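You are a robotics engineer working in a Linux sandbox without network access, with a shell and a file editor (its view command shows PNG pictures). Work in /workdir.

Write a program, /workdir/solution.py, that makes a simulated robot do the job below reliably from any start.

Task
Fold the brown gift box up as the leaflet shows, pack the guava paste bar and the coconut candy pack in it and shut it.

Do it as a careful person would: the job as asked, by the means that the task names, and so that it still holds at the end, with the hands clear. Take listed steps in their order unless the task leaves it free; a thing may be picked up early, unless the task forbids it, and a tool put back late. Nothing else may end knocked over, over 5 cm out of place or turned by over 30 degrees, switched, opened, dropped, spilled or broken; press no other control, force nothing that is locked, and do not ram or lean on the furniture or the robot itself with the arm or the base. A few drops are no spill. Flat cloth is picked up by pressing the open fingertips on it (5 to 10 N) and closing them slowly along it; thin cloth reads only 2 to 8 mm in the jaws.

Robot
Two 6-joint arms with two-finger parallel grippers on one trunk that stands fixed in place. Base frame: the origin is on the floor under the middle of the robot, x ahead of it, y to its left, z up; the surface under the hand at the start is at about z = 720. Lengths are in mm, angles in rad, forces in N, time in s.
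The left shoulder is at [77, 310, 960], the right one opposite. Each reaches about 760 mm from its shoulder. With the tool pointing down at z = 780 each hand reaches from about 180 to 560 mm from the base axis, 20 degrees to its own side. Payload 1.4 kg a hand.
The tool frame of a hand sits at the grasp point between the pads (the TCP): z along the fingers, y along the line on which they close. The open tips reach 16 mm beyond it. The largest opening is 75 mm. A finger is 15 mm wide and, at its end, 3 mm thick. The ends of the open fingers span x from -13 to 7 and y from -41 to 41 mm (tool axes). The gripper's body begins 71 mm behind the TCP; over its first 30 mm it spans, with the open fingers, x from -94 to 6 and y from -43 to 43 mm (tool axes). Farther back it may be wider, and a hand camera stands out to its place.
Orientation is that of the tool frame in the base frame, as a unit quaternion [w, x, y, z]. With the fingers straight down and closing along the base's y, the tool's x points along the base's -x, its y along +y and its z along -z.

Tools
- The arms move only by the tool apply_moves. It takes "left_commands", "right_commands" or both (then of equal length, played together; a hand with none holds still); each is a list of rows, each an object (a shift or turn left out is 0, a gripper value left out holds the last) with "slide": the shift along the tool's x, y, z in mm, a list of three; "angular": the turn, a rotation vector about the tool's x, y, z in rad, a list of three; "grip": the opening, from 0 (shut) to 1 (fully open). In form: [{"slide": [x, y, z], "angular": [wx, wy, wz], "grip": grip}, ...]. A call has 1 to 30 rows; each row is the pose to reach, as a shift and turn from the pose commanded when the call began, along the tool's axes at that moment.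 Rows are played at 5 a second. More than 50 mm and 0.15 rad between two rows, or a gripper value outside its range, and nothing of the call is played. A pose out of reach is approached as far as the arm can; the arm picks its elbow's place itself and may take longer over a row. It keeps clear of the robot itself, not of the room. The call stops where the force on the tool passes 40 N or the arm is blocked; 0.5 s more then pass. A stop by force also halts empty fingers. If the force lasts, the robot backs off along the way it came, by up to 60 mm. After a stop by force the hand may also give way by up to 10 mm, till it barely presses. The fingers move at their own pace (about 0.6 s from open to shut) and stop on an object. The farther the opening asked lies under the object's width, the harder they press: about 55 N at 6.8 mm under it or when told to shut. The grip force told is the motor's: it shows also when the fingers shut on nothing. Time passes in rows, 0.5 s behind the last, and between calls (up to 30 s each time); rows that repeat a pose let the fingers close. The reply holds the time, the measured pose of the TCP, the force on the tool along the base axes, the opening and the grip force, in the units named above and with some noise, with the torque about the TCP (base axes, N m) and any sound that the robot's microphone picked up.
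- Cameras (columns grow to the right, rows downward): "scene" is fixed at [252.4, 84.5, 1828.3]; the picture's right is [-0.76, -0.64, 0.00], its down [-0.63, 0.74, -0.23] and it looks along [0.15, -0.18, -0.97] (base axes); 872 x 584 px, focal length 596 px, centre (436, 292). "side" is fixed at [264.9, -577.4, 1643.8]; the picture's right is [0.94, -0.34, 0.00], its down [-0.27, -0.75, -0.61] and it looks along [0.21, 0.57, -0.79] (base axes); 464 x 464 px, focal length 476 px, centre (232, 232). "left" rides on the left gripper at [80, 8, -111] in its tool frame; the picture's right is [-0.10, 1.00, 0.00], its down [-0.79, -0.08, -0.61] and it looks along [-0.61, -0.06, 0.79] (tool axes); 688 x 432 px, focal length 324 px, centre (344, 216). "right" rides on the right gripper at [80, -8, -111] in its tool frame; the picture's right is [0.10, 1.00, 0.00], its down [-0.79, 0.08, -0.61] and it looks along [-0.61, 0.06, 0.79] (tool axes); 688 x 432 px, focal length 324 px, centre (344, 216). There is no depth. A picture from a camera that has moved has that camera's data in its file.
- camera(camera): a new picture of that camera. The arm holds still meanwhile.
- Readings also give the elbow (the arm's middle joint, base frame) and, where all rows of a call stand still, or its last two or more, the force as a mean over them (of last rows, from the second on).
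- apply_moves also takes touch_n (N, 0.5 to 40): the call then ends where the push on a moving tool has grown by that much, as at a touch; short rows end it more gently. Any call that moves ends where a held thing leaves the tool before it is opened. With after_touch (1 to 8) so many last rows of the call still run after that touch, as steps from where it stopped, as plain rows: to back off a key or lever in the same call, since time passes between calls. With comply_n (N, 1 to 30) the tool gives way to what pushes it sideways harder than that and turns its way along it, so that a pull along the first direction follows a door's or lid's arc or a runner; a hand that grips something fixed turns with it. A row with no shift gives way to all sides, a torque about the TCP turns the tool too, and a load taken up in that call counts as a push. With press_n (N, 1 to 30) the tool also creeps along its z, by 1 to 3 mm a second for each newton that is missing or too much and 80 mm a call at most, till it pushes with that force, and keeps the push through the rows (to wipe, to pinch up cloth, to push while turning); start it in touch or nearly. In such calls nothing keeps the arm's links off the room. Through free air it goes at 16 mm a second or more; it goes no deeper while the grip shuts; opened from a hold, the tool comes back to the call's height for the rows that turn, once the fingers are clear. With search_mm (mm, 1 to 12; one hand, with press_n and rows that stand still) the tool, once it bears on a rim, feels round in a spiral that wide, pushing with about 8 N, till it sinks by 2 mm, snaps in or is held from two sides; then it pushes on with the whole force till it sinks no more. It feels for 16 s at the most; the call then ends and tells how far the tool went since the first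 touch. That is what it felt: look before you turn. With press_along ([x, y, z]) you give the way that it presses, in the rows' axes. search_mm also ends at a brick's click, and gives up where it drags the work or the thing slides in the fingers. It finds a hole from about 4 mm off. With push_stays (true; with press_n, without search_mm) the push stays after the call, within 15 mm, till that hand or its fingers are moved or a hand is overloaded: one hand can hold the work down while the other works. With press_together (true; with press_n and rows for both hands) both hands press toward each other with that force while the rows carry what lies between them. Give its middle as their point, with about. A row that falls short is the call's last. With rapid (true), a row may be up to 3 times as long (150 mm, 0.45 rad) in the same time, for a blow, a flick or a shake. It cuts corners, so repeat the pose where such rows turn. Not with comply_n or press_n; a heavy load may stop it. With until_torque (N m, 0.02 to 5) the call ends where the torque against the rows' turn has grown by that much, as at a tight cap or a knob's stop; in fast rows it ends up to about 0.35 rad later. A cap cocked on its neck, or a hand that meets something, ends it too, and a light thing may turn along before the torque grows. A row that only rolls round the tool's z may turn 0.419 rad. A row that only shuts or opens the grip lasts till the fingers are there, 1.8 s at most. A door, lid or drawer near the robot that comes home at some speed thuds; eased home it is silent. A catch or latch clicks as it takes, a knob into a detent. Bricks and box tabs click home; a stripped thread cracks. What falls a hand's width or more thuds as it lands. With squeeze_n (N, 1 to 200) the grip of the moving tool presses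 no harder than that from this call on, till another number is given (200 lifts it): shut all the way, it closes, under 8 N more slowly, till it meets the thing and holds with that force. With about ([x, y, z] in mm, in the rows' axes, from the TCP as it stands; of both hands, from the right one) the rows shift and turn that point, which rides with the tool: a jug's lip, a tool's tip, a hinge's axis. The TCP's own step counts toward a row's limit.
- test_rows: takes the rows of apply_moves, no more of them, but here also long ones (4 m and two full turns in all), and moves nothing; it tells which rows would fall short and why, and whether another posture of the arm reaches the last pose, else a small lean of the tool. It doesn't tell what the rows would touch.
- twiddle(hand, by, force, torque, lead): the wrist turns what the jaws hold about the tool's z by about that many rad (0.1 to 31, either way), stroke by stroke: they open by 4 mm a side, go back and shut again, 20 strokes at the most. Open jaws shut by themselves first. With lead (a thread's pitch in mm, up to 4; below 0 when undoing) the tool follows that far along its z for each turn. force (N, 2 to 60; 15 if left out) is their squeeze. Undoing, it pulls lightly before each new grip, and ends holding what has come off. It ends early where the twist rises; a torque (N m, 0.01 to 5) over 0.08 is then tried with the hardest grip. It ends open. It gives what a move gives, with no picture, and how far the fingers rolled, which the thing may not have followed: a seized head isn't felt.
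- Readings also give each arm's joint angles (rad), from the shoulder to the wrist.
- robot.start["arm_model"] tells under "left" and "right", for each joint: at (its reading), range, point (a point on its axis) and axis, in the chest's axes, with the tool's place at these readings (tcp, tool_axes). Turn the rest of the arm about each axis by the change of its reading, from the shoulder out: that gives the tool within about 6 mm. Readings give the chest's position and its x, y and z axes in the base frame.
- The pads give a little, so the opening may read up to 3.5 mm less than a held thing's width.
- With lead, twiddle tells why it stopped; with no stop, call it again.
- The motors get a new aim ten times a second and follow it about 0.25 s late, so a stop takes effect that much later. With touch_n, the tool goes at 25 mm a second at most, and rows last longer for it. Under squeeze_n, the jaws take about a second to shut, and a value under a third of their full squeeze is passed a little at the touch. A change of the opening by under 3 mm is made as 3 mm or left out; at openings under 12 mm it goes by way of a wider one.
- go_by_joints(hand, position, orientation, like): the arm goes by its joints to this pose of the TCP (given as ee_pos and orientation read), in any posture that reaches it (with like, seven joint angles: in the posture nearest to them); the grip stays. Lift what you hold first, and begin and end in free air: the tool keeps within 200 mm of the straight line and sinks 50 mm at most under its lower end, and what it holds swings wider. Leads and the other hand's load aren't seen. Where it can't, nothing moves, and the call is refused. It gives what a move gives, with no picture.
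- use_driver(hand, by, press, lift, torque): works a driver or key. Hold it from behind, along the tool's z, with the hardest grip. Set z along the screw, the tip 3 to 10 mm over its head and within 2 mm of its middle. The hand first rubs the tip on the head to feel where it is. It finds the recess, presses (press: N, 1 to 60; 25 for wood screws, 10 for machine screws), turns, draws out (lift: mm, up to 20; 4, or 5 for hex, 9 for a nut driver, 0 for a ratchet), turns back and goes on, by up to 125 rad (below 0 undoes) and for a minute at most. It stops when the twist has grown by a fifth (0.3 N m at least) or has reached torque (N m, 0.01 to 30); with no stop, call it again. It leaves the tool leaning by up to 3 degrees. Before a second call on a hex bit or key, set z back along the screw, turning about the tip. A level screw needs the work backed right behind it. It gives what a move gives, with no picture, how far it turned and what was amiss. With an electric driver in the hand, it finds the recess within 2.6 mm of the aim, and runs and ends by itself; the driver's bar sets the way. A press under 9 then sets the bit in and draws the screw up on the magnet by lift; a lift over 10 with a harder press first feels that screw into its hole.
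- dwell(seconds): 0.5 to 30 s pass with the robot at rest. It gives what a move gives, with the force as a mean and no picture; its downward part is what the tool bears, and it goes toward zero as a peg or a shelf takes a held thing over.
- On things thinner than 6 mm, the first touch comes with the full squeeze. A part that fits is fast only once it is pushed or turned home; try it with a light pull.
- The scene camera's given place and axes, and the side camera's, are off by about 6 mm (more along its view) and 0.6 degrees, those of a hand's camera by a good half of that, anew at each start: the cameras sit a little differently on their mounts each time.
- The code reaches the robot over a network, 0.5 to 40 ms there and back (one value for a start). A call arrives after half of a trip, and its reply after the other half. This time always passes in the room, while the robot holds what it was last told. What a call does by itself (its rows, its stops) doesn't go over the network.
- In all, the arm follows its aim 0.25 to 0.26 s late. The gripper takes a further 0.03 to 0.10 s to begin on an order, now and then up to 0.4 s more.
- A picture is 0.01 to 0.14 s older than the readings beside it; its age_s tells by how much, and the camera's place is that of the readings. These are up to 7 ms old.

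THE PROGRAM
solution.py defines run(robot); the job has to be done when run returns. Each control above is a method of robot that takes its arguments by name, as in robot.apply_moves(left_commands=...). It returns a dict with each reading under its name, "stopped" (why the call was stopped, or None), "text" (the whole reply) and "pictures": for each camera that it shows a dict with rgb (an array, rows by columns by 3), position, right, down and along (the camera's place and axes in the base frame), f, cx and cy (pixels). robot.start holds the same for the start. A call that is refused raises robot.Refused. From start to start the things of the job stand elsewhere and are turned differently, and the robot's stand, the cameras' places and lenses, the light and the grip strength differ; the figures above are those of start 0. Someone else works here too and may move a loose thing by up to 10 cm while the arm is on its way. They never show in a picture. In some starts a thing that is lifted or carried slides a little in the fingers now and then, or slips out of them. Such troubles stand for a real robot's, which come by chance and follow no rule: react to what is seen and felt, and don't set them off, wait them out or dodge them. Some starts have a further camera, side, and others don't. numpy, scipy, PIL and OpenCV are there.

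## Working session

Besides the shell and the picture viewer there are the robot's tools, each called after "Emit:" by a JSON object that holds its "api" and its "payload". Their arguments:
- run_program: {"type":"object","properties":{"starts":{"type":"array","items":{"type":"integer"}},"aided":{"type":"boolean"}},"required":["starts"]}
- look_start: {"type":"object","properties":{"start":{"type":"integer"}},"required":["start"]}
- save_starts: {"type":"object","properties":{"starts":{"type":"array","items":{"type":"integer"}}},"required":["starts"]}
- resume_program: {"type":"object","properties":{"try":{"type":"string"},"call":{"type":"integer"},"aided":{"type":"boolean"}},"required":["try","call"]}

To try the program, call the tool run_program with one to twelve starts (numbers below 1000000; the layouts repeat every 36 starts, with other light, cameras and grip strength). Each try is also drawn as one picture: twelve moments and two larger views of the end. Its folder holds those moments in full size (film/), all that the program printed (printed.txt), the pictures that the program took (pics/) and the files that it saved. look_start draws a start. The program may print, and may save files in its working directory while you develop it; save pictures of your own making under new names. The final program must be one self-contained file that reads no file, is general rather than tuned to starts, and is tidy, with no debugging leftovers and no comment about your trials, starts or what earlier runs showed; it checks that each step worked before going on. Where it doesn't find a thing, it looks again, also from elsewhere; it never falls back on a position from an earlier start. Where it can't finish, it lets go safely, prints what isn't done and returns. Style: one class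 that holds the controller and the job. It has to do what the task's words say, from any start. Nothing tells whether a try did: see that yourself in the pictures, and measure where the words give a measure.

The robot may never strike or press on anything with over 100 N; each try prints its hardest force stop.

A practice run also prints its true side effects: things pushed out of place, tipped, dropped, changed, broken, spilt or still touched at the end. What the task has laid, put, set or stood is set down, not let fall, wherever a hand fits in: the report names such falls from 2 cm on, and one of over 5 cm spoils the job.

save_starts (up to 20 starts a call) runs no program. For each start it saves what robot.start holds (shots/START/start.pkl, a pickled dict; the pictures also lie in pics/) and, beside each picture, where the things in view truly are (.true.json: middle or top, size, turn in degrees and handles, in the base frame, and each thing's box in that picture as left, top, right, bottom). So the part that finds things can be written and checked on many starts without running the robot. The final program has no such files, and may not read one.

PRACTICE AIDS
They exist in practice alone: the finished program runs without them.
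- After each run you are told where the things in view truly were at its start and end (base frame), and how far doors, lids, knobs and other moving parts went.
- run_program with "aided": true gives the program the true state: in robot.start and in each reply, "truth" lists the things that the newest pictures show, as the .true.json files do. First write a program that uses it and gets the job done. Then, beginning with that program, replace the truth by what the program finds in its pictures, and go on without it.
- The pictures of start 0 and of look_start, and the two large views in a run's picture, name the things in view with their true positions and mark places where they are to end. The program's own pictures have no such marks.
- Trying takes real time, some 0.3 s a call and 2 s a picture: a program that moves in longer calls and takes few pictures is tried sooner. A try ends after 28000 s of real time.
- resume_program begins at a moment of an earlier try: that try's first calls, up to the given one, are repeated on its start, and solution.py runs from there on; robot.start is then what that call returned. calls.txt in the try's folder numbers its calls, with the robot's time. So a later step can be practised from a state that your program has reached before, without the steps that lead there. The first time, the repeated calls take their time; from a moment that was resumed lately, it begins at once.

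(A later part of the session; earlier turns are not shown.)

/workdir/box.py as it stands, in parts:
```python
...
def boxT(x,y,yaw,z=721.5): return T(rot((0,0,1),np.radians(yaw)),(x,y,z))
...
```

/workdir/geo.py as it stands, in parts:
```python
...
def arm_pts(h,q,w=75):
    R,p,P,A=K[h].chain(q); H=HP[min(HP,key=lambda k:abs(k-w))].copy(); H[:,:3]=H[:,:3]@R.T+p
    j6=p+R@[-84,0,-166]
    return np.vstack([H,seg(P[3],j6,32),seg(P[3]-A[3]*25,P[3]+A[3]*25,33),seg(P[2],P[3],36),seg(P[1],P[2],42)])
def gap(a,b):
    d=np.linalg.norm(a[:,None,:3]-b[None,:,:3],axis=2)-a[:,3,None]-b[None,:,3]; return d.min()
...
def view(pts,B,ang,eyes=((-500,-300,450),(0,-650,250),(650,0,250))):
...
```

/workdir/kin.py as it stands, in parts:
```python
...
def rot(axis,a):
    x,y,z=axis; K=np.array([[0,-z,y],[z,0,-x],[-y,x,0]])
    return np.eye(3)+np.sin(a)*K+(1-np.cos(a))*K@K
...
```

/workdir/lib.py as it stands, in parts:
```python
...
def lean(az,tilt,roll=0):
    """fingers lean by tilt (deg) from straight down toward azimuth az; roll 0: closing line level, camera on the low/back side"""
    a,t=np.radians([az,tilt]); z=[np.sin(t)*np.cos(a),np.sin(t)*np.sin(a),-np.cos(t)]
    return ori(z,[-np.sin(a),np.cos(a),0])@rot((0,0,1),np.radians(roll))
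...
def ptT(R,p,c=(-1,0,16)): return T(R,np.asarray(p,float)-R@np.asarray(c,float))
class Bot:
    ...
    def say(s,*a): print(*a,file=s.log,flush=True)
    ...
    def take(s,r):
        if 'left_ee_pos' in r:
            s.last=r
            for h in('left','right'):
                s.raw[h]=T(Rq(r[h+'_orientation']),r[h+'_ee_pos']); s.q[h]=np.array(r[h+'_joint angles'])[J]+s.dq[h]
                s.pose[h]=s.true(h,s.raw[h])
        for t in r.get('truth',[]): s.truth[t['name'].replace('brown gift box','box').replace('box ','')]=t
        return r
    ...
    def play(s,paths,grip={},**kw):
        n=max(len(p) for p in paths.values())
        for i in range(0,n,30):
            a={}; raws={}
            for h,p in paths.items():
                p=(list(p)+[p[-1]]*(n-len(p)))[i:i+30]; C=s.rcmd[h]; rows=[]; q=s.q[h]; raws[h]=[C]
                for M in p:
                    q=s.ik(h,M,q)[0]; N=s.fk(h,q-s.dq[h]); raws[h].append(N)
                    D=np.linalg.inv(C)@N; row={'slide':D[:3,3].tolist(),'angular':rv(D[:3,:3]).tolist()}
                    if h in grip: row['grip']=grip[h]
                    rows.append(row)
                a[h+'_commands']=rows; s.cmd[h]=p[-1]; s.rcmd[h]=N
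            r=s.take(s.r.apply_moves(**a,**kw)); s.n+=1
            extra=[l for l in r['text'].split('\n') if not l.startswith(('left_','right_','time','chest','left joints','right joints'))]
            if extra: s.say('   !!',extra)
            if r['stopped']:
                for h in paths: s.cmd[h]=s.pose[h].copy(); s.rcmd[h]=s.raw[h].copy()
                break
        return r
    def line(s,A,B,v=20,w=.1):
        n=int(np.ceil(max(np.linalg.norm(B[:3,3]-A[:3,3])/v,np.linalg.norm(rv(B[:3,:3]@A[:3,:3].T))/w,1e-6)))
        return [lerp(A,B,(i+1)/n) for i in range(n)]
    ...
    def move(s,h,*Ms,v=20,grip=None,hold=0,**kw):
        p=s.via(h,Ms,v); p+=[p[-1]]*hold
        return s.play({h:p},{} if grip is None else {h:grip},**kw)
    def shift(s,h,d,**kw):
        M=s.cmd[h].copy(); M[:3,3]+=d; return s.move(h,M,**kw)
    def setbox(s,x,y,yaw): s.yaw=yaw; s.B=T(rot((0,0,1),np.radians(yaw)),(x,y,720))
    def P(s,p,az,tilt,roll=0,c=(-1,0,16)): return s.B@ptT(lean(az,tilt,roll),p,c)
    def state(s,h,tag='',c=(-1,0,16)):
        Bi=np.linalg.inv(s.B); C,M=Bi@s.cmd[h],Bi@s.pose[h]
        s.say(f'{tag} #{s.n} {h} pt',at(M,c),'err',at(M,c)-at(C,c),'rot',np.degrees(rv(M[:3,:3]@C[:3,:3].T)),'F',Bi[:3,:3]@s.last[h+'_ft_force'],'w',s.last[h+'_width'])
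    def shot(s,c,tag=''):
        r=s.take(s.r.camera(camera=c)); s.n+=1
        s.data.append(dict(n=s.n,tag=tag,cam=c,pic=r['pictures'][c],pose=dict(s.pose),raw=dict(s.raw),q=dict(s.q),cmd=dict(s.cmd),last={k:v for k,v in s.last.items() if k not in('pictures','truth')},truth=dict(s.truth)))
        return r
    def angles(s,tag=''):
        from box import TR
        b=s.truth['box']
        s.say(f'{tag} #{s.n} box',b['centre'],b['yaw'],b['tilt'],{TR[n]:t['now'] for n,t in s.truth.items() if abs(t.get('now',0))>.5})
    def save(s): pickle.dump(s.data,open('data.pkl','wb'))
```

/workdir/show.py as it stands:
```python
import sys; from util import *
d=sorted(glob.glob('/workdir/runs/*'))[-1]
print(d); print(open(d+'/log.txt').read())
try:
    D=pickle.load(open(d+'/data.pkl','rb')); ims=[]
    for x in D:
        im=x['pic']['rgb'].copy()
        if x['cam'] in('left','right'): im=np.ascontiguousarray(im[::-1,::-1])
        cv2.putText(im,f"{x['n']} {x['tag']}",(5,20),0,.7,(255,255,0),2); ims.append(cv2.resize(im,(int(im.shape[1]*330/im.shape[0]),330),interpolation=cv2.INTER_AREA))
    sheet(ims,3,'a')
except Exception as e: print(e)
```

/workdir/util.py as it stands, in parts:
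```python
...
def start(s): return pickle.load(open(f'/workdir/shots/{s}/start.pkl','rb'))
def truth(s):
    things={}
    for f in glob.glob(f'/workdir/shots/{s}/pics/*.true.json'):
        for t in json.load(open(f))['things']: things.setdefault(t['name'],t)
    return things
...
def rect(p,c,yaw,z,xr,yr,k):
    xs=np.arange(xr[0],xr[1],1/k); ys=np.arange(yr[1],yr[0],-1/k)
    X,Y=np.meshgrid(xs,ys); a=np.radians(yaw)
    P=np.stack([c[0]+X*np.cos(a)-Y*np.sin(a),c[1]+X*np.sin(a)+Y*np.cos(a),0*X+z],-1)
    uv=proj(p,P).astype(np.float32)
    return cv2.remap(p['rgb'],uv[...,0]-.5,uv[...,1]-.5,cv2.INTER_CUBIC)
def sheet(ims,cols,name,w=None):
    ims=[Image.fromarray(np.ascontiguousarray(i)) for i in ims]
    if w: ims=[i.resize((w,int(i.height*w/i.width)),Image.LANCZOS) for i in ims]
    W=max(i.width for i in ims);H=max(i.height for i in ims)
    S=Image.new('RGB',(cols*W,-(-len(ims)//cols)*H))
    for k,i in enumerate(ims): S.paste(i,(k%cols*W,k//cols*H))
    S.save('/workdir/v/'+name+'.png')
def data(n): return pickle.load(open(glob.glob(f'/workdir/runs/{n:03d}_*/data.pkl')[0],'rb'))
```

Emit:
{"api": "run_program", "payload": {"starts": [15]}}

```text
start 15: the program ran to its end; ended at 34 s after 42 calls; force stops 0; side effects: none; picture: runs/009_start15/film.png
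truly, at the start (base frame, mm): brown gift box middle [361.0, -76.0, 721.0], turned -96.0 degrees; guava paste bar middle [310.0, 324.0, 730.0], turned -55.0 degrees; brown gift box inside top [365.0, -77.0, 723.0], turned -96.0 degrees; coconut candy pack middle [317.0, -425.0, 729.0], turned -29.0 degrees; brown gift box left wall top middle [378.0, 78.0, 721.0], turned to -0.0 degrees (shut 90.0, open 0.0); brown gift box left front ear middle [292.0, 40.0, 721.0], turned to -0.0 degrees (shut 90.0, open 0.0); brown gift box left inner wall middle [382.0, 111.0, 721.0], turned to -0.0 degrees (shut 90.0, open 0.0); brown gift box left outer wall middle [374.0, 43.0, 721.0], turned to -0.0 degrees (shut 90.0, open 0.0); brown gift box right outer wall middle [347.0, -195.0, 721.0], turned to -0.0 degrees (shut 90.0, open 0.0); brown gift box right wall top middle [343.0, -230.0, 721.0], turned to -0.0 degrees (shut 90.0, open 0.0); brown gift box right inner wall middle [340.0, -264.0, 721.0], turned to -0.0 degrees (shut 90.0, open 0.0); brown gift box left back ear middle [454.0, 22.0, 721.0], turned to 0.0 degrees (shut 90.0, open 0.0); brown gift box right front ear middle [268.0, -174.0, 721.0], turned to -0.0 degrees (shut 90.0, open 0.0); brown gift box right back ear middle [430.0, -192.0, 721.0], turned to 0.0 degrees (shut 90.0, open 0.0); brown gift box front wall middle [279.0, -67.0, 721.0], turned to 0.0 degrees (shut 90.0, open 0.0); brown gift box back wall middle [443.0, -85.0, 721.0], turned to -0.0 degrees (shut 90.0, open 0.0)
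truly, at the end (base frame, mm): brown gift box middle [361.0, -76.0, 721.0], turned -96.0 degrees; guava paste bar middle [310.0, 324.0, 730.0], turned -55.0 degrees; brown gift box inside top [365.0, -77.0, 723.0], turned -96.0 degrees; coconut candy pack middle [317.0, -425.0, 729.0], turned -29.0 degrees; brown gift box back wall middle [443.0, -85.0, 721.0], turned to -0.0 degrees (shut 90.0, open 0.0); brown gift box left outer wall middle [374.0, 43.0, 721.0], turned to -0.0 degrees (shut 90.0, open 0.0); brown gift box left back ear middle [454.0, 22.0, 721.0], turned to 0.0 degrees (shut 90.0, open 0.0); brown gift box front wall middle [279.0, -67.0, 721.0], turned to 0.0 degrees (shut 90.0, open 0.0); brown gift box left wall top middle [378.0, 78.0, 721.0], turned to -0.0 degrees (shut 90.0, open 0.0); brown gift box left front ear middle [292.0, 40.0, 721.0], turned to -0.0 degrees (shut 90.0, open 0.0); brown gift box left inner wall middle [382.0, 111.0, 721.0], turned to -0.0 degrees (shut 90.0, open 0.0); brown gift box lid middle [524.0, -95.0, 721.0], turned to -0.0 degrees (shut 90.0, open 0.0); brown gift box left lid wing middle [535.0, 5.0, 721.0], turned to 0.0 degrees (shut 90.0, open 0.0); brown gift box right outer wall middle [347.0, -195.0, 721.0], turned to -0.0 degrees (shut 90.0, open 0.0); brown gift box right back ear middle [430.0, -192.0, 721.0], turned to 0.0 degrees (shut 90.0, open 0.0); brown gift box right front ear middle [268.0, -174.0, 721.0], turned to -0.0 degrees (shut 90.0, open 0.0)
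truly, parts that move: brown gift box left wall top turns from 90 (shut) to 0 (open) degrees: -0 at the start, -0 to -0 on the way, -0 at the end; brown gift box left front ear turns from 90 (shut) to 0 (open) degrees: -0 at the start, -0 to -0 on the way, -0 at the end; brown gift box left inner wall turns from 90 (shut) to 0 (open) degrees: -0 at the start, -0 to -0 on the way, -0 at the end; brown gift box left outer wall turns from 90 (shut) to 0 (open) degrees: -0 at the start, -0 to -0 on the way, -0 at the end; brown gift box right outer wall turns from 90 (shut) to 0 (open) degrees: -0 at the start, -0 to -0 on the way, -0 at the end; brown gift box right wall top turns from 90 (shut) to 0 (open) degrees: -0 at the start, -0 to -0 on the way, -0 at the end; brown gift box right inner wall turns from 90 (shut) to 0 (open) degrees: -0 at the start, -0 to -0 on the way, -0 at the end; brown gift box left back ear turns from 90 (shut) to 0 (open) degrees: 0 at the start, 0 to 0 on the way, 0 at the end
```

```bash
cd /workdir; python3 show.py | cut -c1-200; python3 -c "
from util import *
p=start(13)['pictures']['scene']
ims=[]
for z in(880,):
    im=rect(p,(0,0),-90,z,(-500,500),(-200,300),1).copy()
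    for x in range(-200,300,50): cv2.line(im,(0,300-x),(1000,300-x),(255,255,0)); cv2.putText(im,str(x),(5,300-x),0,.5,(255,0,0))
    ims.append(im)
sheet(ims,1,'a')"
```

```text
/workdir/runs/009_start15
(-150, 0, 0, 0, 725) x 250 the arm would meet the robot's body j5 [ 294. -150.  981.] cam [ 170. -158.  852.] [0.57, 0.48, 2.33, 0.33, 1.57, 0.57]
(-150, 0, 0, 0, 800) x 160 the arm would meet the robot's body j5 [ 204. -150. 1056.] cam [  80. -158.  927.] [0.81, -0.0, 2.54, 0.6, 1.57, 0.81]
(-150, 0, 0, -90, 725) x 220 the arm would meet the robot's body j5 [ 220. -106.  981.] cam [ 228. -230.  852.] [0.88, 0.42, 2.45, 0.27, 1.57, -0.69]
(-150, 0, 0, -90, 800) x 210 the arm would meet the robot's body j5 [ 210. -106. 1056.] cam [ 218. -230.  927.] [0.91, 0.13, 2.39, 0.62, 1.57, -0.66]
(-150, 0, 20, 0, 725) x 298 the arm would meet the robot's body j5 [ 260. -162.  982.] cam [ 180. -158.  817.] [0.6, 0.4, 2.48, -0.03, 1.77, 0.58]
(-150, 0, 20, 0, 800) x 188 the arm would meet the robot's body j5 [ 158. -162. 1059.] cam [  70. -158.  892.] [0.95, -0.17, 2.68, 0.43, 1.85, 0.92]
(-150, 0, 45, 0, 725) x 291 the arm would meet the robot's body j5 [ 166. -181.  947.] cam [ 145. -158.  758.] [0.84, 0.45, 2.83, -0.73, 2.13, 0.67]
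(-150, 0, 45, 0, 800) x 331 the arm would meet the robot's body j5 [ 200. -179. 1019.] cam [ 185. -158.  833.] [0.71, 0.06, 2.69, -0.26, 2.05, 0.55]
(-150, 0, 45, -80, 725) x 311 the arm would meet the robot's body j5 [ 168. -136.  924.] cam [ 217. -230.  811.] [0.99, 0.62, 2.67, -0.65, 2.2, -0.58]
(-150, 0, 45, -80, 800) x 251 the arm would meet the robot's body j5 [ 120. -129. 1005.] cam [ 157. -230.  886.] [1.23, 0.13, 2.72, -0.03, 2.3, -0.29]
(-150, 0, 60, 0, 725) x 353 the arm would meet the robot's body j5 [ 175. -190.  900.] cam [ 203. -158.  719.] [0.76, 0.77, 2.79, -1.32, 2.21, 0.45]
(-150, 0, 60, 0, 800) x 333 the arm would meet the robot's body j5 [ 159. -191.  977.] cam [ 183. -158.  794.] [0.83, 0.2, 2.88, -0.81, 2.26, 0.5]
   !! ['right hand out of reach, approached as far as the arm can: row 7 (row 7: the arm would meet the other arm; short by 23.0 mm and 0.105 rad)']
(0, 30, 30, 0, 725) x 217 the arm would meet the robot's body j5 [159. -55. 972.] cam [106. -73. 795.] [1.19, 0.49, 2.4, -0.17, 1.88, 0.59]
(0, 30, 30, 0, 800) x 377 the arm would meet the other arm j5 [ 305.  -52. 1045.] cam [266. -73. 870.] [0.79, 0.49, 1.95, 0.19, 1.7, 0.23]
(0, 60, 45, 0, 725) x 251 the arm would meet the robot's body j5 [ 173. -128.  937.] cam [ 184. -131.  758.] [0.99, 0.55, 2.64, -0.83, 1.53, -0.04]
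(0, 60, 45, 0, 800) x 231 the arm would meet the robot's body j5 [ 156. -130. 1012.] cam [ 164. -131.  833.] [1.06, 0.13, 2.66, -0.43, 1.58, 0.01]
(0, 90, 30, 0, 725) x 190 the arm would meet the robot's body j5 [174. -83. 971.] cam [ 198. -133.  795.] [1.09, 0.45, 2.48, -0.26, 1.34, -0.43]
(0, 90, 30, 0, 800) x 200 the arm would meet the robot's body j5 [ 184.  -82. 1046.] cam [ 208. -133.  870.] [1.06, 0.18, 2.39, 0.11, 1.32, -0.46]
(-100, 90, 45, 0, 725) x 210 the arm would meet the robot's body j5 [ 180. -218.  950.] cam [ 218. -246.  758.] [0.6, 0.42, 2.89, -0.68, 0.95, -0.8]
(-100, 90, 45, 0, 800) x 210 the arm would meet the robot's body j5 [ 180. -218. 1024.] cam [ 218. -246.  833.] [0.6, -0.12, 2.83, -0.08, 0.95, -0.8]
(-100, 90, 20, 90, 725) x 250 the arm would meet the robot's body j5 [ 282. -169.  969.] cam [ 170. -151.  842.] [0.53, 0.48, 2.42, 0.05, 1.27, 0.56]
(-100, 90, 20, 90, 800) x 190 the arm would meet the robot's body j5 [ 221. -172. 1044.] cam [ 110. -151.  917.] [0.67, 0.03, 2.57, 0.31, 1.3, 0.7]
(-300, 0, 30, 0, 725) x 260 joint 3 at its end (1 is at the shoulder) j5 [ 170. -300.  969.] cam [ 127. -308.  795.] [0.0, 0.2, 3.03, -0.62, 1.57, 0.0]
(-300, 0, 30, 0, 800) x 330 the arm would meet the robot's body j5 [ 240. -300. 1044.] cam [ 197. -308.  870.] [0.0, -0.07, 2.67, 0.02, 1.57, 0.0]
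(-300, 0, 0, 0, 725) x 270 the arm would meet the robot's body j5 [ 314. -300.  981.] cam [ 190. -308.  852.] [0.0, 0.43, 2.44, 0.28, 1.57, 0.0]
(-300, 0, 0, 0, 800) x 220 the arm would meet the robot's body j5 [ 264. -300. 1056.] cam [ 140. -308.  927.] [0.0, -0.02, 2.55, 0.6, 1.57, 0.0]
   !! ['right hand out of reach, approached as far as the arm can: row 7 (row 7: the arm would meet the other arm; short by 24.0 mm and 0.0 rad)']
(50, 0, 0, 0, 725) x 230 the arm would meet the other arm j5 [274.  50. 981.] cam [150.  42. 852.] [1.02, 0.82, 1.66, 0.65, 1.57, 1.02]
(50, 0, 0, 0, 800) x 310 the arm would meet the other arm j5 [ 354.   50. 1056.] cam [230.  42. 927.] [0.87, 0.85, 1.28, 1.01, 1.57, 0.87]

[Errno 2] No such file or directory: '/workdir/runs/009_start15/data.pkl'
```

```bash
cd /workdir; cat > solution.py <<'E'
import sys; sys.path.insert(0,'/workdir')
from lib import *
def run(robot):
    b=Bot(robot); b.setbox(361,-76,-96.3); P=b.P
    b.move('right',P((150,-80,150),180,25),v=40)
    b.move('left',P((-70,-5,60),0,42),P((-70,-5,14),0,42),grip=1,v=30)
    b.move('left',P((-72,-5,-26),0,42),hold=1,v=8); b.state('left')
    b.shot('scene')
    c=(4,37.5,16)
    def Q(x,y,z,pitch=8): return b.B@ptT(rot((1,0,0),np.radians(pitch))@lean(180,35),(x,y,z),c)
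    X=55
    b.move('right',Q(X,-126,40),Q(X,-126,8),Q(X,-126,-1),grip=1,v=15,hold=1); b.state('right','',c)
    b.move('right',Q(X,-97,-1),v=5); b.state('right','in',c); b.angles(); b.shot('right')
    def arc(a,r): a=np.radians(a); return Q(X,-51.5-r*np.cos(a),1.5+62*np.sin(a)*min(1,1.35-a*.45))
    for a,r in((5,44),(10,42),(20,42),(30,42),(45,48),(60,55),(75,50),(90,50)):
        b.move('right',arc(a,r),v=3); b.state('right',f'a{a}',c); b.angles()
        if a in(20,60): b.shot('right',str(a))
    b.shot('right','90')
    if b.truth['front wall']['now']>20:
      for y in(-51,-35,-20,-5):
        b.move('right',Q(X,y,30),v=5); b.state('right',f'y{y}',c); b.angles('held')
        b.move('right',Q(X,-100,30),v=10); b.angles('free'); b.take(robot.dwell(seconds=3)); b.angles('later')
    b.shot('right','end');b.shot('side')
    b.save()
E
```

```text
(no output)
```

Emit:
{"api": "run_program", "payload": {"starts": [15], "aided": true}}

```text
start 15: the program ran to its end; ended at 26 s after 20 calls; force stops 1, the hardest at 40 N; side effects: none; picture: runs/010_start15/film.png
truly, at the start (base frame, mm): brown gift box middle [361.0, -76.0, 721.0], turned -96.0 degrees; guava paste bar middle [310.0, 324.0, 730.0], turned -55.0 degrees; brown gift box inside top [365.0, -77.0, 723.0], turned -96.0 degrees; coconut candy pack middle [317.0, -425.0, 729.0], turned -29.0 degrees; brown gift box left wall top middle [378.0, 78.0, 721.0], turned to -0.0 degrees (shut 90.0, open 0.0); brown gift box left front ear middle [292.0, 40.0, 721.0], turned to -0.0 degrees (shut 90.0, open 0.0); brown gift box left inner wall middle [382.0, 111.0, 721.0], turned to -0.0 degrees (shut 90.0, open 0.0); brown gift box left outer wall middle [374.0, 43.0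, 721.0], turned to -0.0 degrees (shut 90.0, open 0.0); brown gift box right outer wall middle [347.0, -195.0, 721.0], turned to -0.0 degrees (shut 90.0, open 0.0); brown gift box right wall top middle [343.0, -230.0, 721.0], turned to -0.0 degrees (shut 90.0, open 0.0); brown gift box right inner wall middle [340.0, -264.0, 721.0], turned to -0.0 degrees (shut 90.0, open 0.0); brown gift box left back ear middle [454.0, 22.0, 721.0], turned to 0.0 degrees (shut 90.0, open 0.0); brown gift box right front ear middle [268.0, -174.0, 721.0], turned to -0.0 degrees (shut 90.0, open 0.0); brown gift box right back ear middle [430.0, -192.0, 721.0], turned to 0.0 degrees (shut 90.0, open 0.0); brown gift box front wall middle [279.0, -67.0, 721.0], turned to 0.0 degrees (shut 90.0, open 0.0); brown gift box back wall middle [443.0, -85.0, 721.0], turned to -0.0 degrees (shut 90.0, open 0.0)
truly, at the end (base frame, mm): brown gift box middle [375.0, -85.0, 722.0], turned -96.0 degrees; guava paste bar middle [310.0, 324.0, 730.0], turned -55.0 degrees; brown gift box inside top [379.0, -85.0, 723.0], turned -96.0 degrees; coconut candy pack middle [317.0, -425.0, 729.0], turned -29.0 degrees; brown gift box left outer wall middle [387.0, 35.0, 722.0], turned to -0.0 degrees (shut 90.0, open 0.0); brown gift box left wall top middle [390.0, 69.0, 722.0], turned to 0.0 degrees (shut 90.0, open 0.0); brown gift box left back ear middle [467.0, 14.0, 722.0], turned to 0.0 degrees (shut 90.0, open 0.0); brown gift box front wall middle [293.0, -77.0, 722.0], turned to 0.3 degrees (shut 90.0, open 0.0); brown gift box left front ear middle [305.0, 30.0, 722.0], turned to 0.0 degrees (shut 90.0, open 0.0); brown gift box right outer wall middle [364.0, -204.0, 722.0], turned to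 -0.0 degrees (shut 90.0, open 0.0); brown gift box right front ear middle [284.0, -184.0, 722.0], turned to 0.0 degrees (shut 90.0, open 0.0); brown gift box back wall middle [458.0, -93.0, 722.0], turned to 0.1 degrees (shut 90.0, open 0.0); brown gift box left inner wall middle [394.0, 103.0, 722.0], turned to 0.0 degrees (shut 90.0, open 0.0); brown gift box right wall top middle [360.0, -239.0, 722.0], turned to 0.0 degrees (shut 90.0, open 0.0); brown gift box right back ear middle [446.0, -200.0, 722.0], turned to 0.0 degrees (shut 90.0, open 0.0); brown gift box right inner wall middle [357.0, -273.0, 722.0], turned to 0.0 degrees (shut 90.0, open 0.0)
truly, parts that move: brown gift box left wall top turns from 90 (shut) to 0 (open) degrees: -0 at the start, -0 to -0 on the way, 0 at the end; brown gift box left front ear turns from 90 (shut) to 0 (open) degrees: -0 at the start, -0 to -0 on the way, 0 at the end; brown gift box left inner wall turns from 90 (shut) to 0 (open) degrees: -0 at the start, -0 to -0 on the way, 0 at the end; brown gift box left outer wall turns from 90 (shut) to 0 (open) degrees: -0 at the start, -0 to -0 on the way, -0 at the end; brown gift box right outer wall turns from 90 (shut) to 0 (open) degrees: -0 at the start, -0 to -0 on the way, -0 at the end; brown gift box right wall top turns from 90 (shut) to 0 (open) degrees: -0 at the start, -0 to -0 on the way, 0 at the end; brown gift box right inner wall turns from 90 (shut) to 0 (open) degrees: -0 at the start, -0 to -0 on the way, 0 at the end; brown gift box left back ear turns from 90 (shut) to 0 (open) degrees: 0 at the start, 0 to 0 on the way, 0 at the end
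```

```bash
cd /workdir; python3 show.py
```

```text
/workdir/runs/010_start15
 #3 left pt [-52.8  12.2   6. ] err [19.2 17.2 32. ] rot [ 2.6 -5.7 -0.7] F [-1.3  0.1  9.1] w 75.0
   !! ['stops so far: 1, the hardest at 40 N', 'stopped in row 15 (right hand): the force on the tool passed its limit at 40 N (the readings are from after the stop); the commanded pose is now the measured one']
 #5 right pt [  54.3 -125.2    3.9] err [0. 0. 0.] rot [0. 0. 0.] F [ 0.7 -0.2  2.3] w 75.0
   !! ['stops so far: 1, the hardest at 40 N']
in #6 right pt [  56.2 -121.5    2.5] err [  1.2 -24.5   3.5] rot [-5.4  0.7  0.3] F [ 3.7 -7.2  9.8] w 75.0
 #6 box [365.0, -84.0, 722.0] -97.0 0 {}
   !! ['stops so far: 1, the hardest at 40 N']
a5 #8 right pt [  57.3 -105.5    4.6] err [  2.3 -10.2  -2.3] rot [-2.5 -0.2  0.1] F [ 0.9 -0.6 -0.3] w 75.0
 #8 box [374.0, -84.0, 722.0] -96.0 0 {}
   !! ['stops so far: 1, the hardest at 40 N']
a10 #9 right pt [ 56.2 -99.8  10.9] err [ 1.2 -6.9 -1.4] rot [-1.4 -0.2  0.4] F [-1.2 -0.5 -3.8] w 75.0
 #9 box [375.0, -85.0, 722.0] -96.0 0 {}
   !! ['stops so far: 1, the hardest at 40 N']
a20 #10 right pt [ 55.1 -93.   21.3] err [ 0.1 -2.  -1.4] rot [-0.7  0.   0.2] F [-0.4 -0.  -1.9] w 75.0
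 #10 box [375.0, -85.0, 722.0] -96.0 0 {}
   !! ['stops so far: 1, the hardest at 40 N']
a30 #12 right pt [ 55.1 -89.1  31.5] err [ 0.1 -1.2 -1. ] rot [-0.4 -0.1  0. ] F [-3.4  0.6 -3.6] w 75.0
 #12 box [375.0, -85.0, 722.0] -96.0 0 {}
   !! ['stops so far: 1, the hardest at 40 N']
a45 #13 right pt [ 55.7 -87.4  42.5] err [ 0.7 -2.  -2.7] rot [-0.5 -0.2  0.1] F [ 0.4  0.1 -1.2] w 75.0
 #13 box [375.0, -85.0, 722.0] -96.0 0 {}
   !! ['stops so far: 1, the hardest at 40 N']
a60 #14 right pt [ 55.9 -80.1  46.8] err [ 0.9 -1.1 -1.9] rot [-0.2 -0.2 -0. ] F [ 0.3 -0.9 -1.5] w 75.0
 #14 box [375.0, -85.0, 722.0] -96.0 0 {}
   !! ['stops so far: 1, the hardest at 40 N']
a75 #16 right pt [ 55.  -64.5  47. ] err [ 0.  -0.1 -0.1] rot [ 0.  0. -0.] F [ 0.8 -1.2  0.6] w 75.0
 #16 box [375.0, -85.0, 722.0] -96.0 0 {}
   !! ['stops so far: 1, the hardest at 40 N']
a90 #17 right pt [ 55.2 -52.2  41.2] err [ 0.2 -0.7 -0.1] rot [-0.2 -0.   0.1] F [ 1.4 -1.1  1. ] w 75.0
 #17 box [375.0, -85.0, 722.0] -96.0 0 {}
```

```bash
cd /workdir; cat > t.py <<'E'
from geo import *
D=data(10); B=boxT(361,-76,-96.3)
d=D[1]; pts={h:arm_pts(h,d['q'][h]) for h in d['q']}; print(gap(*pts.values()),[ (h,d['q'][h].round(2).tolist()) for h in d['q']])
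ims=view(pts,B,{})
sheet([cv2.resize(D[0]['pic']['rgb'],(600,400)),D[1]['pic']['rgb'][::-1,::-1],D[-1]['pic']['rgb']]+ims,3,'a',600)
E
python3 t.py; cat runs/010_start15/calls.txt | head -8
```

```text
67.4493301231827 [('left', [0.59, 0.78, 1.96, -0.11, 0.86, -0.93]), ('right', [0.51, 0.37, 2.69, -0.34, 1.1, -0.86])]
1 3.8 s apply_moves
2 8.6 s apply_moves
3 10.5 s apply_moves
4 10.5 s camera
5 14.1 s apply_moves
6 15.8 s apply_moves
7 15.8 s camera
8 17.0 s apply_moves
```

View /workdir/v/a.png

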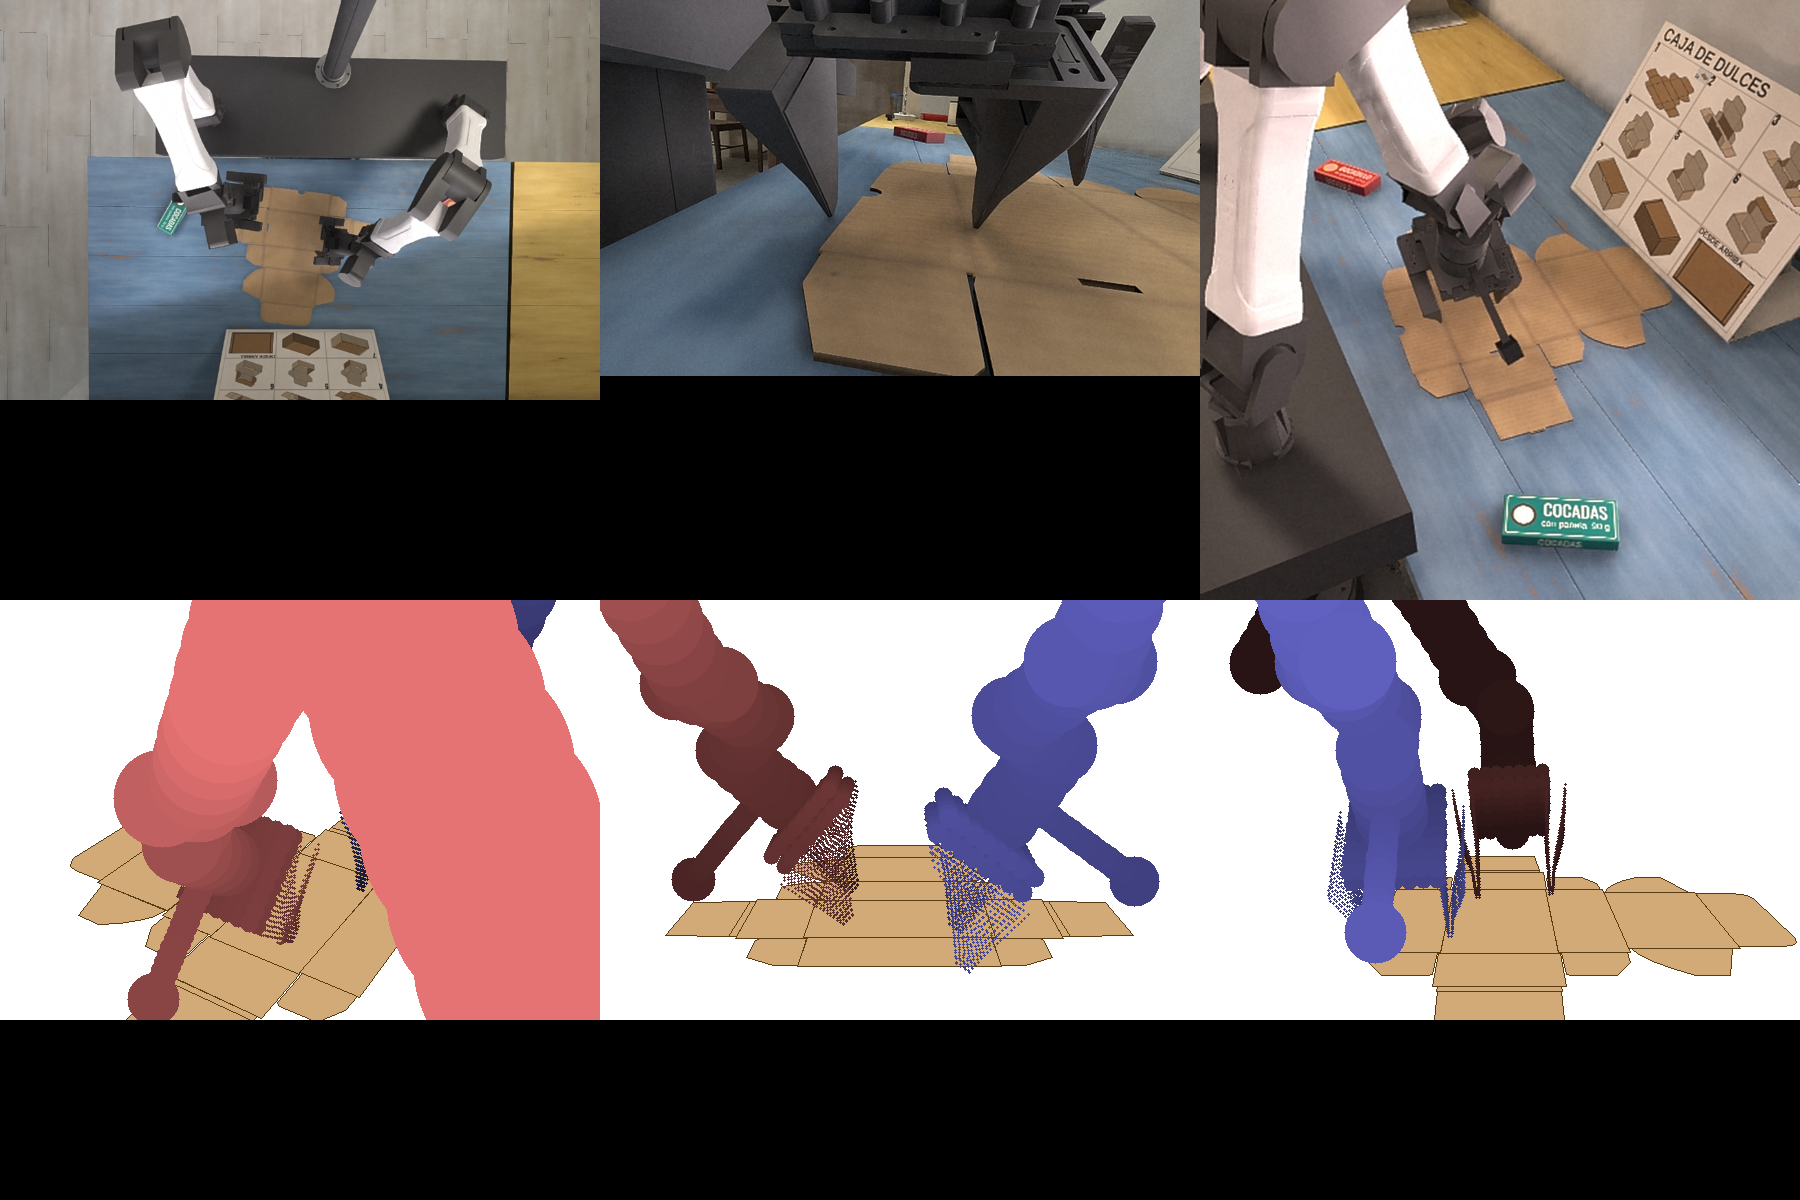

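```bash
cd /workdir; sed -i "s/'left joints','right joints'))\]/'left joints','right joints','stops so'))]/" lib.py; cat > solution.py <<'E'
import sys; sys.path.insert(0,'/workdir')
from lib import *
def run(robot):
    b=Bot(robot); b.setbox(361,-76,-96.3); P=b.P
    b.move('left',P((-160,0,120),0,30),v=40)
    b.shot('scene')
    c=(2,-37.5,16); o=(2,37.5,16)
    def Q(x,y,z,pitch=-2): return b.B@ptT(rot((1,0,0),np.radians(pitch))@lean(180,10),(x,y,z),c)
    X=30; Y=-43
    b.move('right',Q(X,Y,60),Q(X,Y,14),grip=1,v=30,hold=1); b.state('right','in',c); b.shot('right')
    b.move('right',Q(X,Y,0),v=3); b.move('right',Q(X,Y,-16,-4),v=5); b.state('right','in',c); b.state('right','out',o)
    b.move('right',Q(X,Y,-16,-4),grip=0,hold=6,squeeze_n=6); b.state('right','sq',c); b.shot('right'); b.say(b.last['right_grasp_force'])
    for p in(-8,-12,-18,-25,-32):
        b.move('right',Q(X,Y+(75-b.last['right_width'])/2*0,-16,p),v=3,hold=1); b.state('right',f'p{p}',c); b.angles()
    b.shot('right'); b.shot('left')
    b.move('right',b.cmd['right'],grip=1,hold=3); b.angles('open')
    b.shift('right',b.B[:3,:3]@[0,-6,22],v=5); b.shift('right',[0,0,60]); b.angles('free')
    b.take(robot.dwell(seconds=5)); b.angles('later')
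    b.shot('left')
    b.save()
E
```

```text
(no output)
```

Emit:
{"api": "run_program", "payload": {"starts": [15], "aided": true}}

```text
start 15: the program ran to its end; ended at 33 s after 20 calls; force stops 0; side effects: none; picture: runs/011_start15/film.png
truly, at the start (base frame, mm): brown gift box middle [361.0, -76.0, 721.0], turned -96.0 degrees; guava paste bar middle [310.0, 324.0, 730.0], turned -55.0 degrees; brown gift box inside top [365.0, -77.0, 723.0], turned -96.0 degrees; coconut candy pack middle [317.0, -425.0, 729.0], turned -29.0 degrees; brown gift box left wall top middle [378.0, 78.0, 721.0], turned to -0.0 degrees (shut 90.0, open 0.0); brown gift box left front ear middle [292.0, 40.0, 721.0], turned to -0.0 degrees (shut 90.0, open 0.0); brown gift box left inner wall middle [382.0, 111.0, 721.0], turned to -0.0 degrees (shut 90.0, open 0.0); brown gift box left outer wall middle [374.0, 43.0, 721.0], turned to -0.0 degrees (shut 90.0, open 0.0); brown gift box right outer wall middle [347.0, -195.0, 721.0], turned to -0.0 degrees (shut 90.0, open 0.0); brown gift box right wall top middle [343.0, -230.0, 721.0], turned to -0.0 degrees (shut 90.0, open 0.0); brown gift box right inner wall middle [340.0, -264.0, 721.0], turned to -0.0 degrees (shut 90.0, open 0.0); brown gift box left back ear middle [454.0, 22.0, 721.0], turned to 0.0 degrees (shut 90.0, open 0.0); brown gift box right front ear middle [268.0, -174.0, 721.0], turned to -0.0 degrees (shut 90.0, open 0.0); brown gift box right back ear middle [430.0, -192.0, 721.0], turned to 0.0 degrees (shut 90.0, open 0.0); brown gift box front wall middle [279.0, -67.0, 721.0], turned to 0.0 degrees (shut 90.0, open 0.0); brown gift box back wall middle [443.0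, -85.0, 721.0], turned to -0.0 degrees (shut 90.0, open 0.0)
truly, at the end (base frame, mm): brown gift box middle [362.0, -79.0, 722.0], turned -96.0 degrees; guava paste bar middle [310.0, 324.0, 730.0], turned -55.0 degrees; brown gift box inside top [366.0, -80.0, 723.0], turned -96.0 degrees; coconut candy pack middle [317.0, -425.0, 729.0], turned -29.0 degrees; brown gift box front wall middle [280.0, -71.0, 722.0], turned to 0.0 degrees (shut 90.0, open 0.0); brown gift box right front ear middle [270.0, -178.0, 722.0], turned to 0.0 degrees (shut 90.0, open 0.0); brown gift box left wall top middle [378.0, 75.0, 722.0], turned to 0.0 degrees (shut 90.0, open 0.0); brown gift box left inner wall middle [381.0, 109.0, 722.0], turned to -0.0 degrees (shut 90.0, open 0.0); brown gift box left outer wall middle [374.0, 40.0, 722.0], turned to 0.0 degrees (shut 90.0, open 0.0); brown gift box right outer wall middle [350.0, -199.0, 722.0], turned to 0.0 degrees (shut 90.0, open 0.0); brown gift box left front ear middle [292.0, 36.0, 722.0], turned to 0.0 degrees (shut 90.0, open 0.0); brown gift box left back ear middle [454.0, 19.0, 722.0], turned to 0.0 degrees (shut 90.0, open 0.0); brown gift box right wall top middle [347.0, -233.0, 722.0], turned to -0.0 degrees (shut 90.0, open 0.0); brown gift box back wall middle [445.0, -88.0, 722.0], turned to -0.0 degrees (shut 90.0, open 0.0); brown gift box right back ear middle [432.0, -195.0, 722.0], turned to 0.0 degrees (shut 90.0, open 0.0); brown gift box right inner wall middle [343.0, -267.0, 722.0], turned to 0.0 degrees (shut 90.0, open 0.0)
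truly, parts that move: brown gift box left wall top turns from 90 (shut) to 0 (open) degrees: -0 at the start, -0 to -0 on the way, 0 at the end; brown gift box left front ear turns from 90 (shut) to 0 (open) degrees: -0 at the start, -0 to -0 on the way, 0 at the end; brown gift box left inner wall turns from 90 (shut) to 0 (open) degrees: -0 at the start, -0 to -0 on the way, -0 at the end; brown gift box left outer wall turns from 90 (shut) to 0 (open) degrees: -0 at the start, -0 to -0 on the way, 0 at the end; brown gift box right outer wall turns from 90 (shut) to 0 (open) degrees: -0 at the start, -0 to -0 on the way, 0 at the end; brown gift box right wall top turns from 90 (shut) to 0 (open) degrees: -0 at the start, -0 to -0 on the way, -0 at the end; brown gift box right inner wall turns from 90 (shut) to 0 (open) degrees: -0 at the start, -0 to -0 on the way, 0 at the end; brown gift box left back ear turns from 90 (shut) to 0 (open) degrees: 0 at the start, 0 to 0 on the way, 0 at the end
```

```bash
cd /workdir; python3 show.py
```

```text
/workdir/runs/011_start15
in #3 right pt [ 29.8 -41.3  16.6] err [-0.2  1.7  2.6] rot [ 0.4  0.3 -0.1] F [ 0.4 -0.5  1.7] w 75.0
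in #6 right pt [ 30.6 -40.5   4.7] err [ 0.6  2.5 20.7] rot [ 1.2 -0.8 -0.3] F [ 3.  -5.7 17.4] w 74.5
out #6 right pt [  30.1 -115.4    8.4] err [ 0.1  2.4 19.2] rot [ 1.2 -0.8 -0.3] F [ 3.  -5.7 17.4] w 74.5
sq #7 right pt [ 21.8 -24.4   4.6] err [-8.2 18.6 20.6] rot [ 3.5  1.1 -0.4] F [-0.2 -0.  13.6] w 0.0
31.0
p-8 #9 right pt [ 21.8 -24.5   2.7] err [-8.2 18.5 18.7] rot [ 3.9  1.4 -0.3] F [ 0.7  1.2 10.5] w 0.0
 #9 box [357.0, -74.0, 722.0] -97.0 0 {}
p-12 #10 right pt [ 22.  -24.7   0.4] err [-8.  18.3 16.4] rot [ 3.8  1.4 -0.4] F [0.8 2.2 8.7] w 0.0
 #10 box [357.0, -74.0, 722.0] -97.0 0 {}
p-18 #11 right pt [ 22.4 -26.3  -3.7] err [-7.6 16.7 12.3] rot [ 3.2  1.2 -0.1] F [0.4 0.3 7.4] w 0.0
 #11 box [357.0, -74.0, 722.0] -97.0 0 {}
p-25 #12 right pt [ 23.2 -30.6  -7.2] err [-6.8 12.4  8.8] rot [ 2.4  1.5 -0.4] F [-0.9  0.5  3.1] w 0.0
 #12 box [355.0, -74.0, 722.0] -97.0 0 {}
p-32 #13 right pt [ 27.2 -40.1 -11.8] err [-2.8  2.9  4.2] rot [ 0.8  0.8 -0.2] F [ 0.7 -2.2  2.5] w 0.0
 #13 box [350.0, -75.0, 722.0] -97.0 0 {}
open #16 box [352.0, -76.0, 722.0] -97.0 0 {}
free #18 box [362.0, -79.0, 722.0] -96.0 0 {}
later #18 box [362.0, -79.0, 722.0] -96.0 0 {}
```

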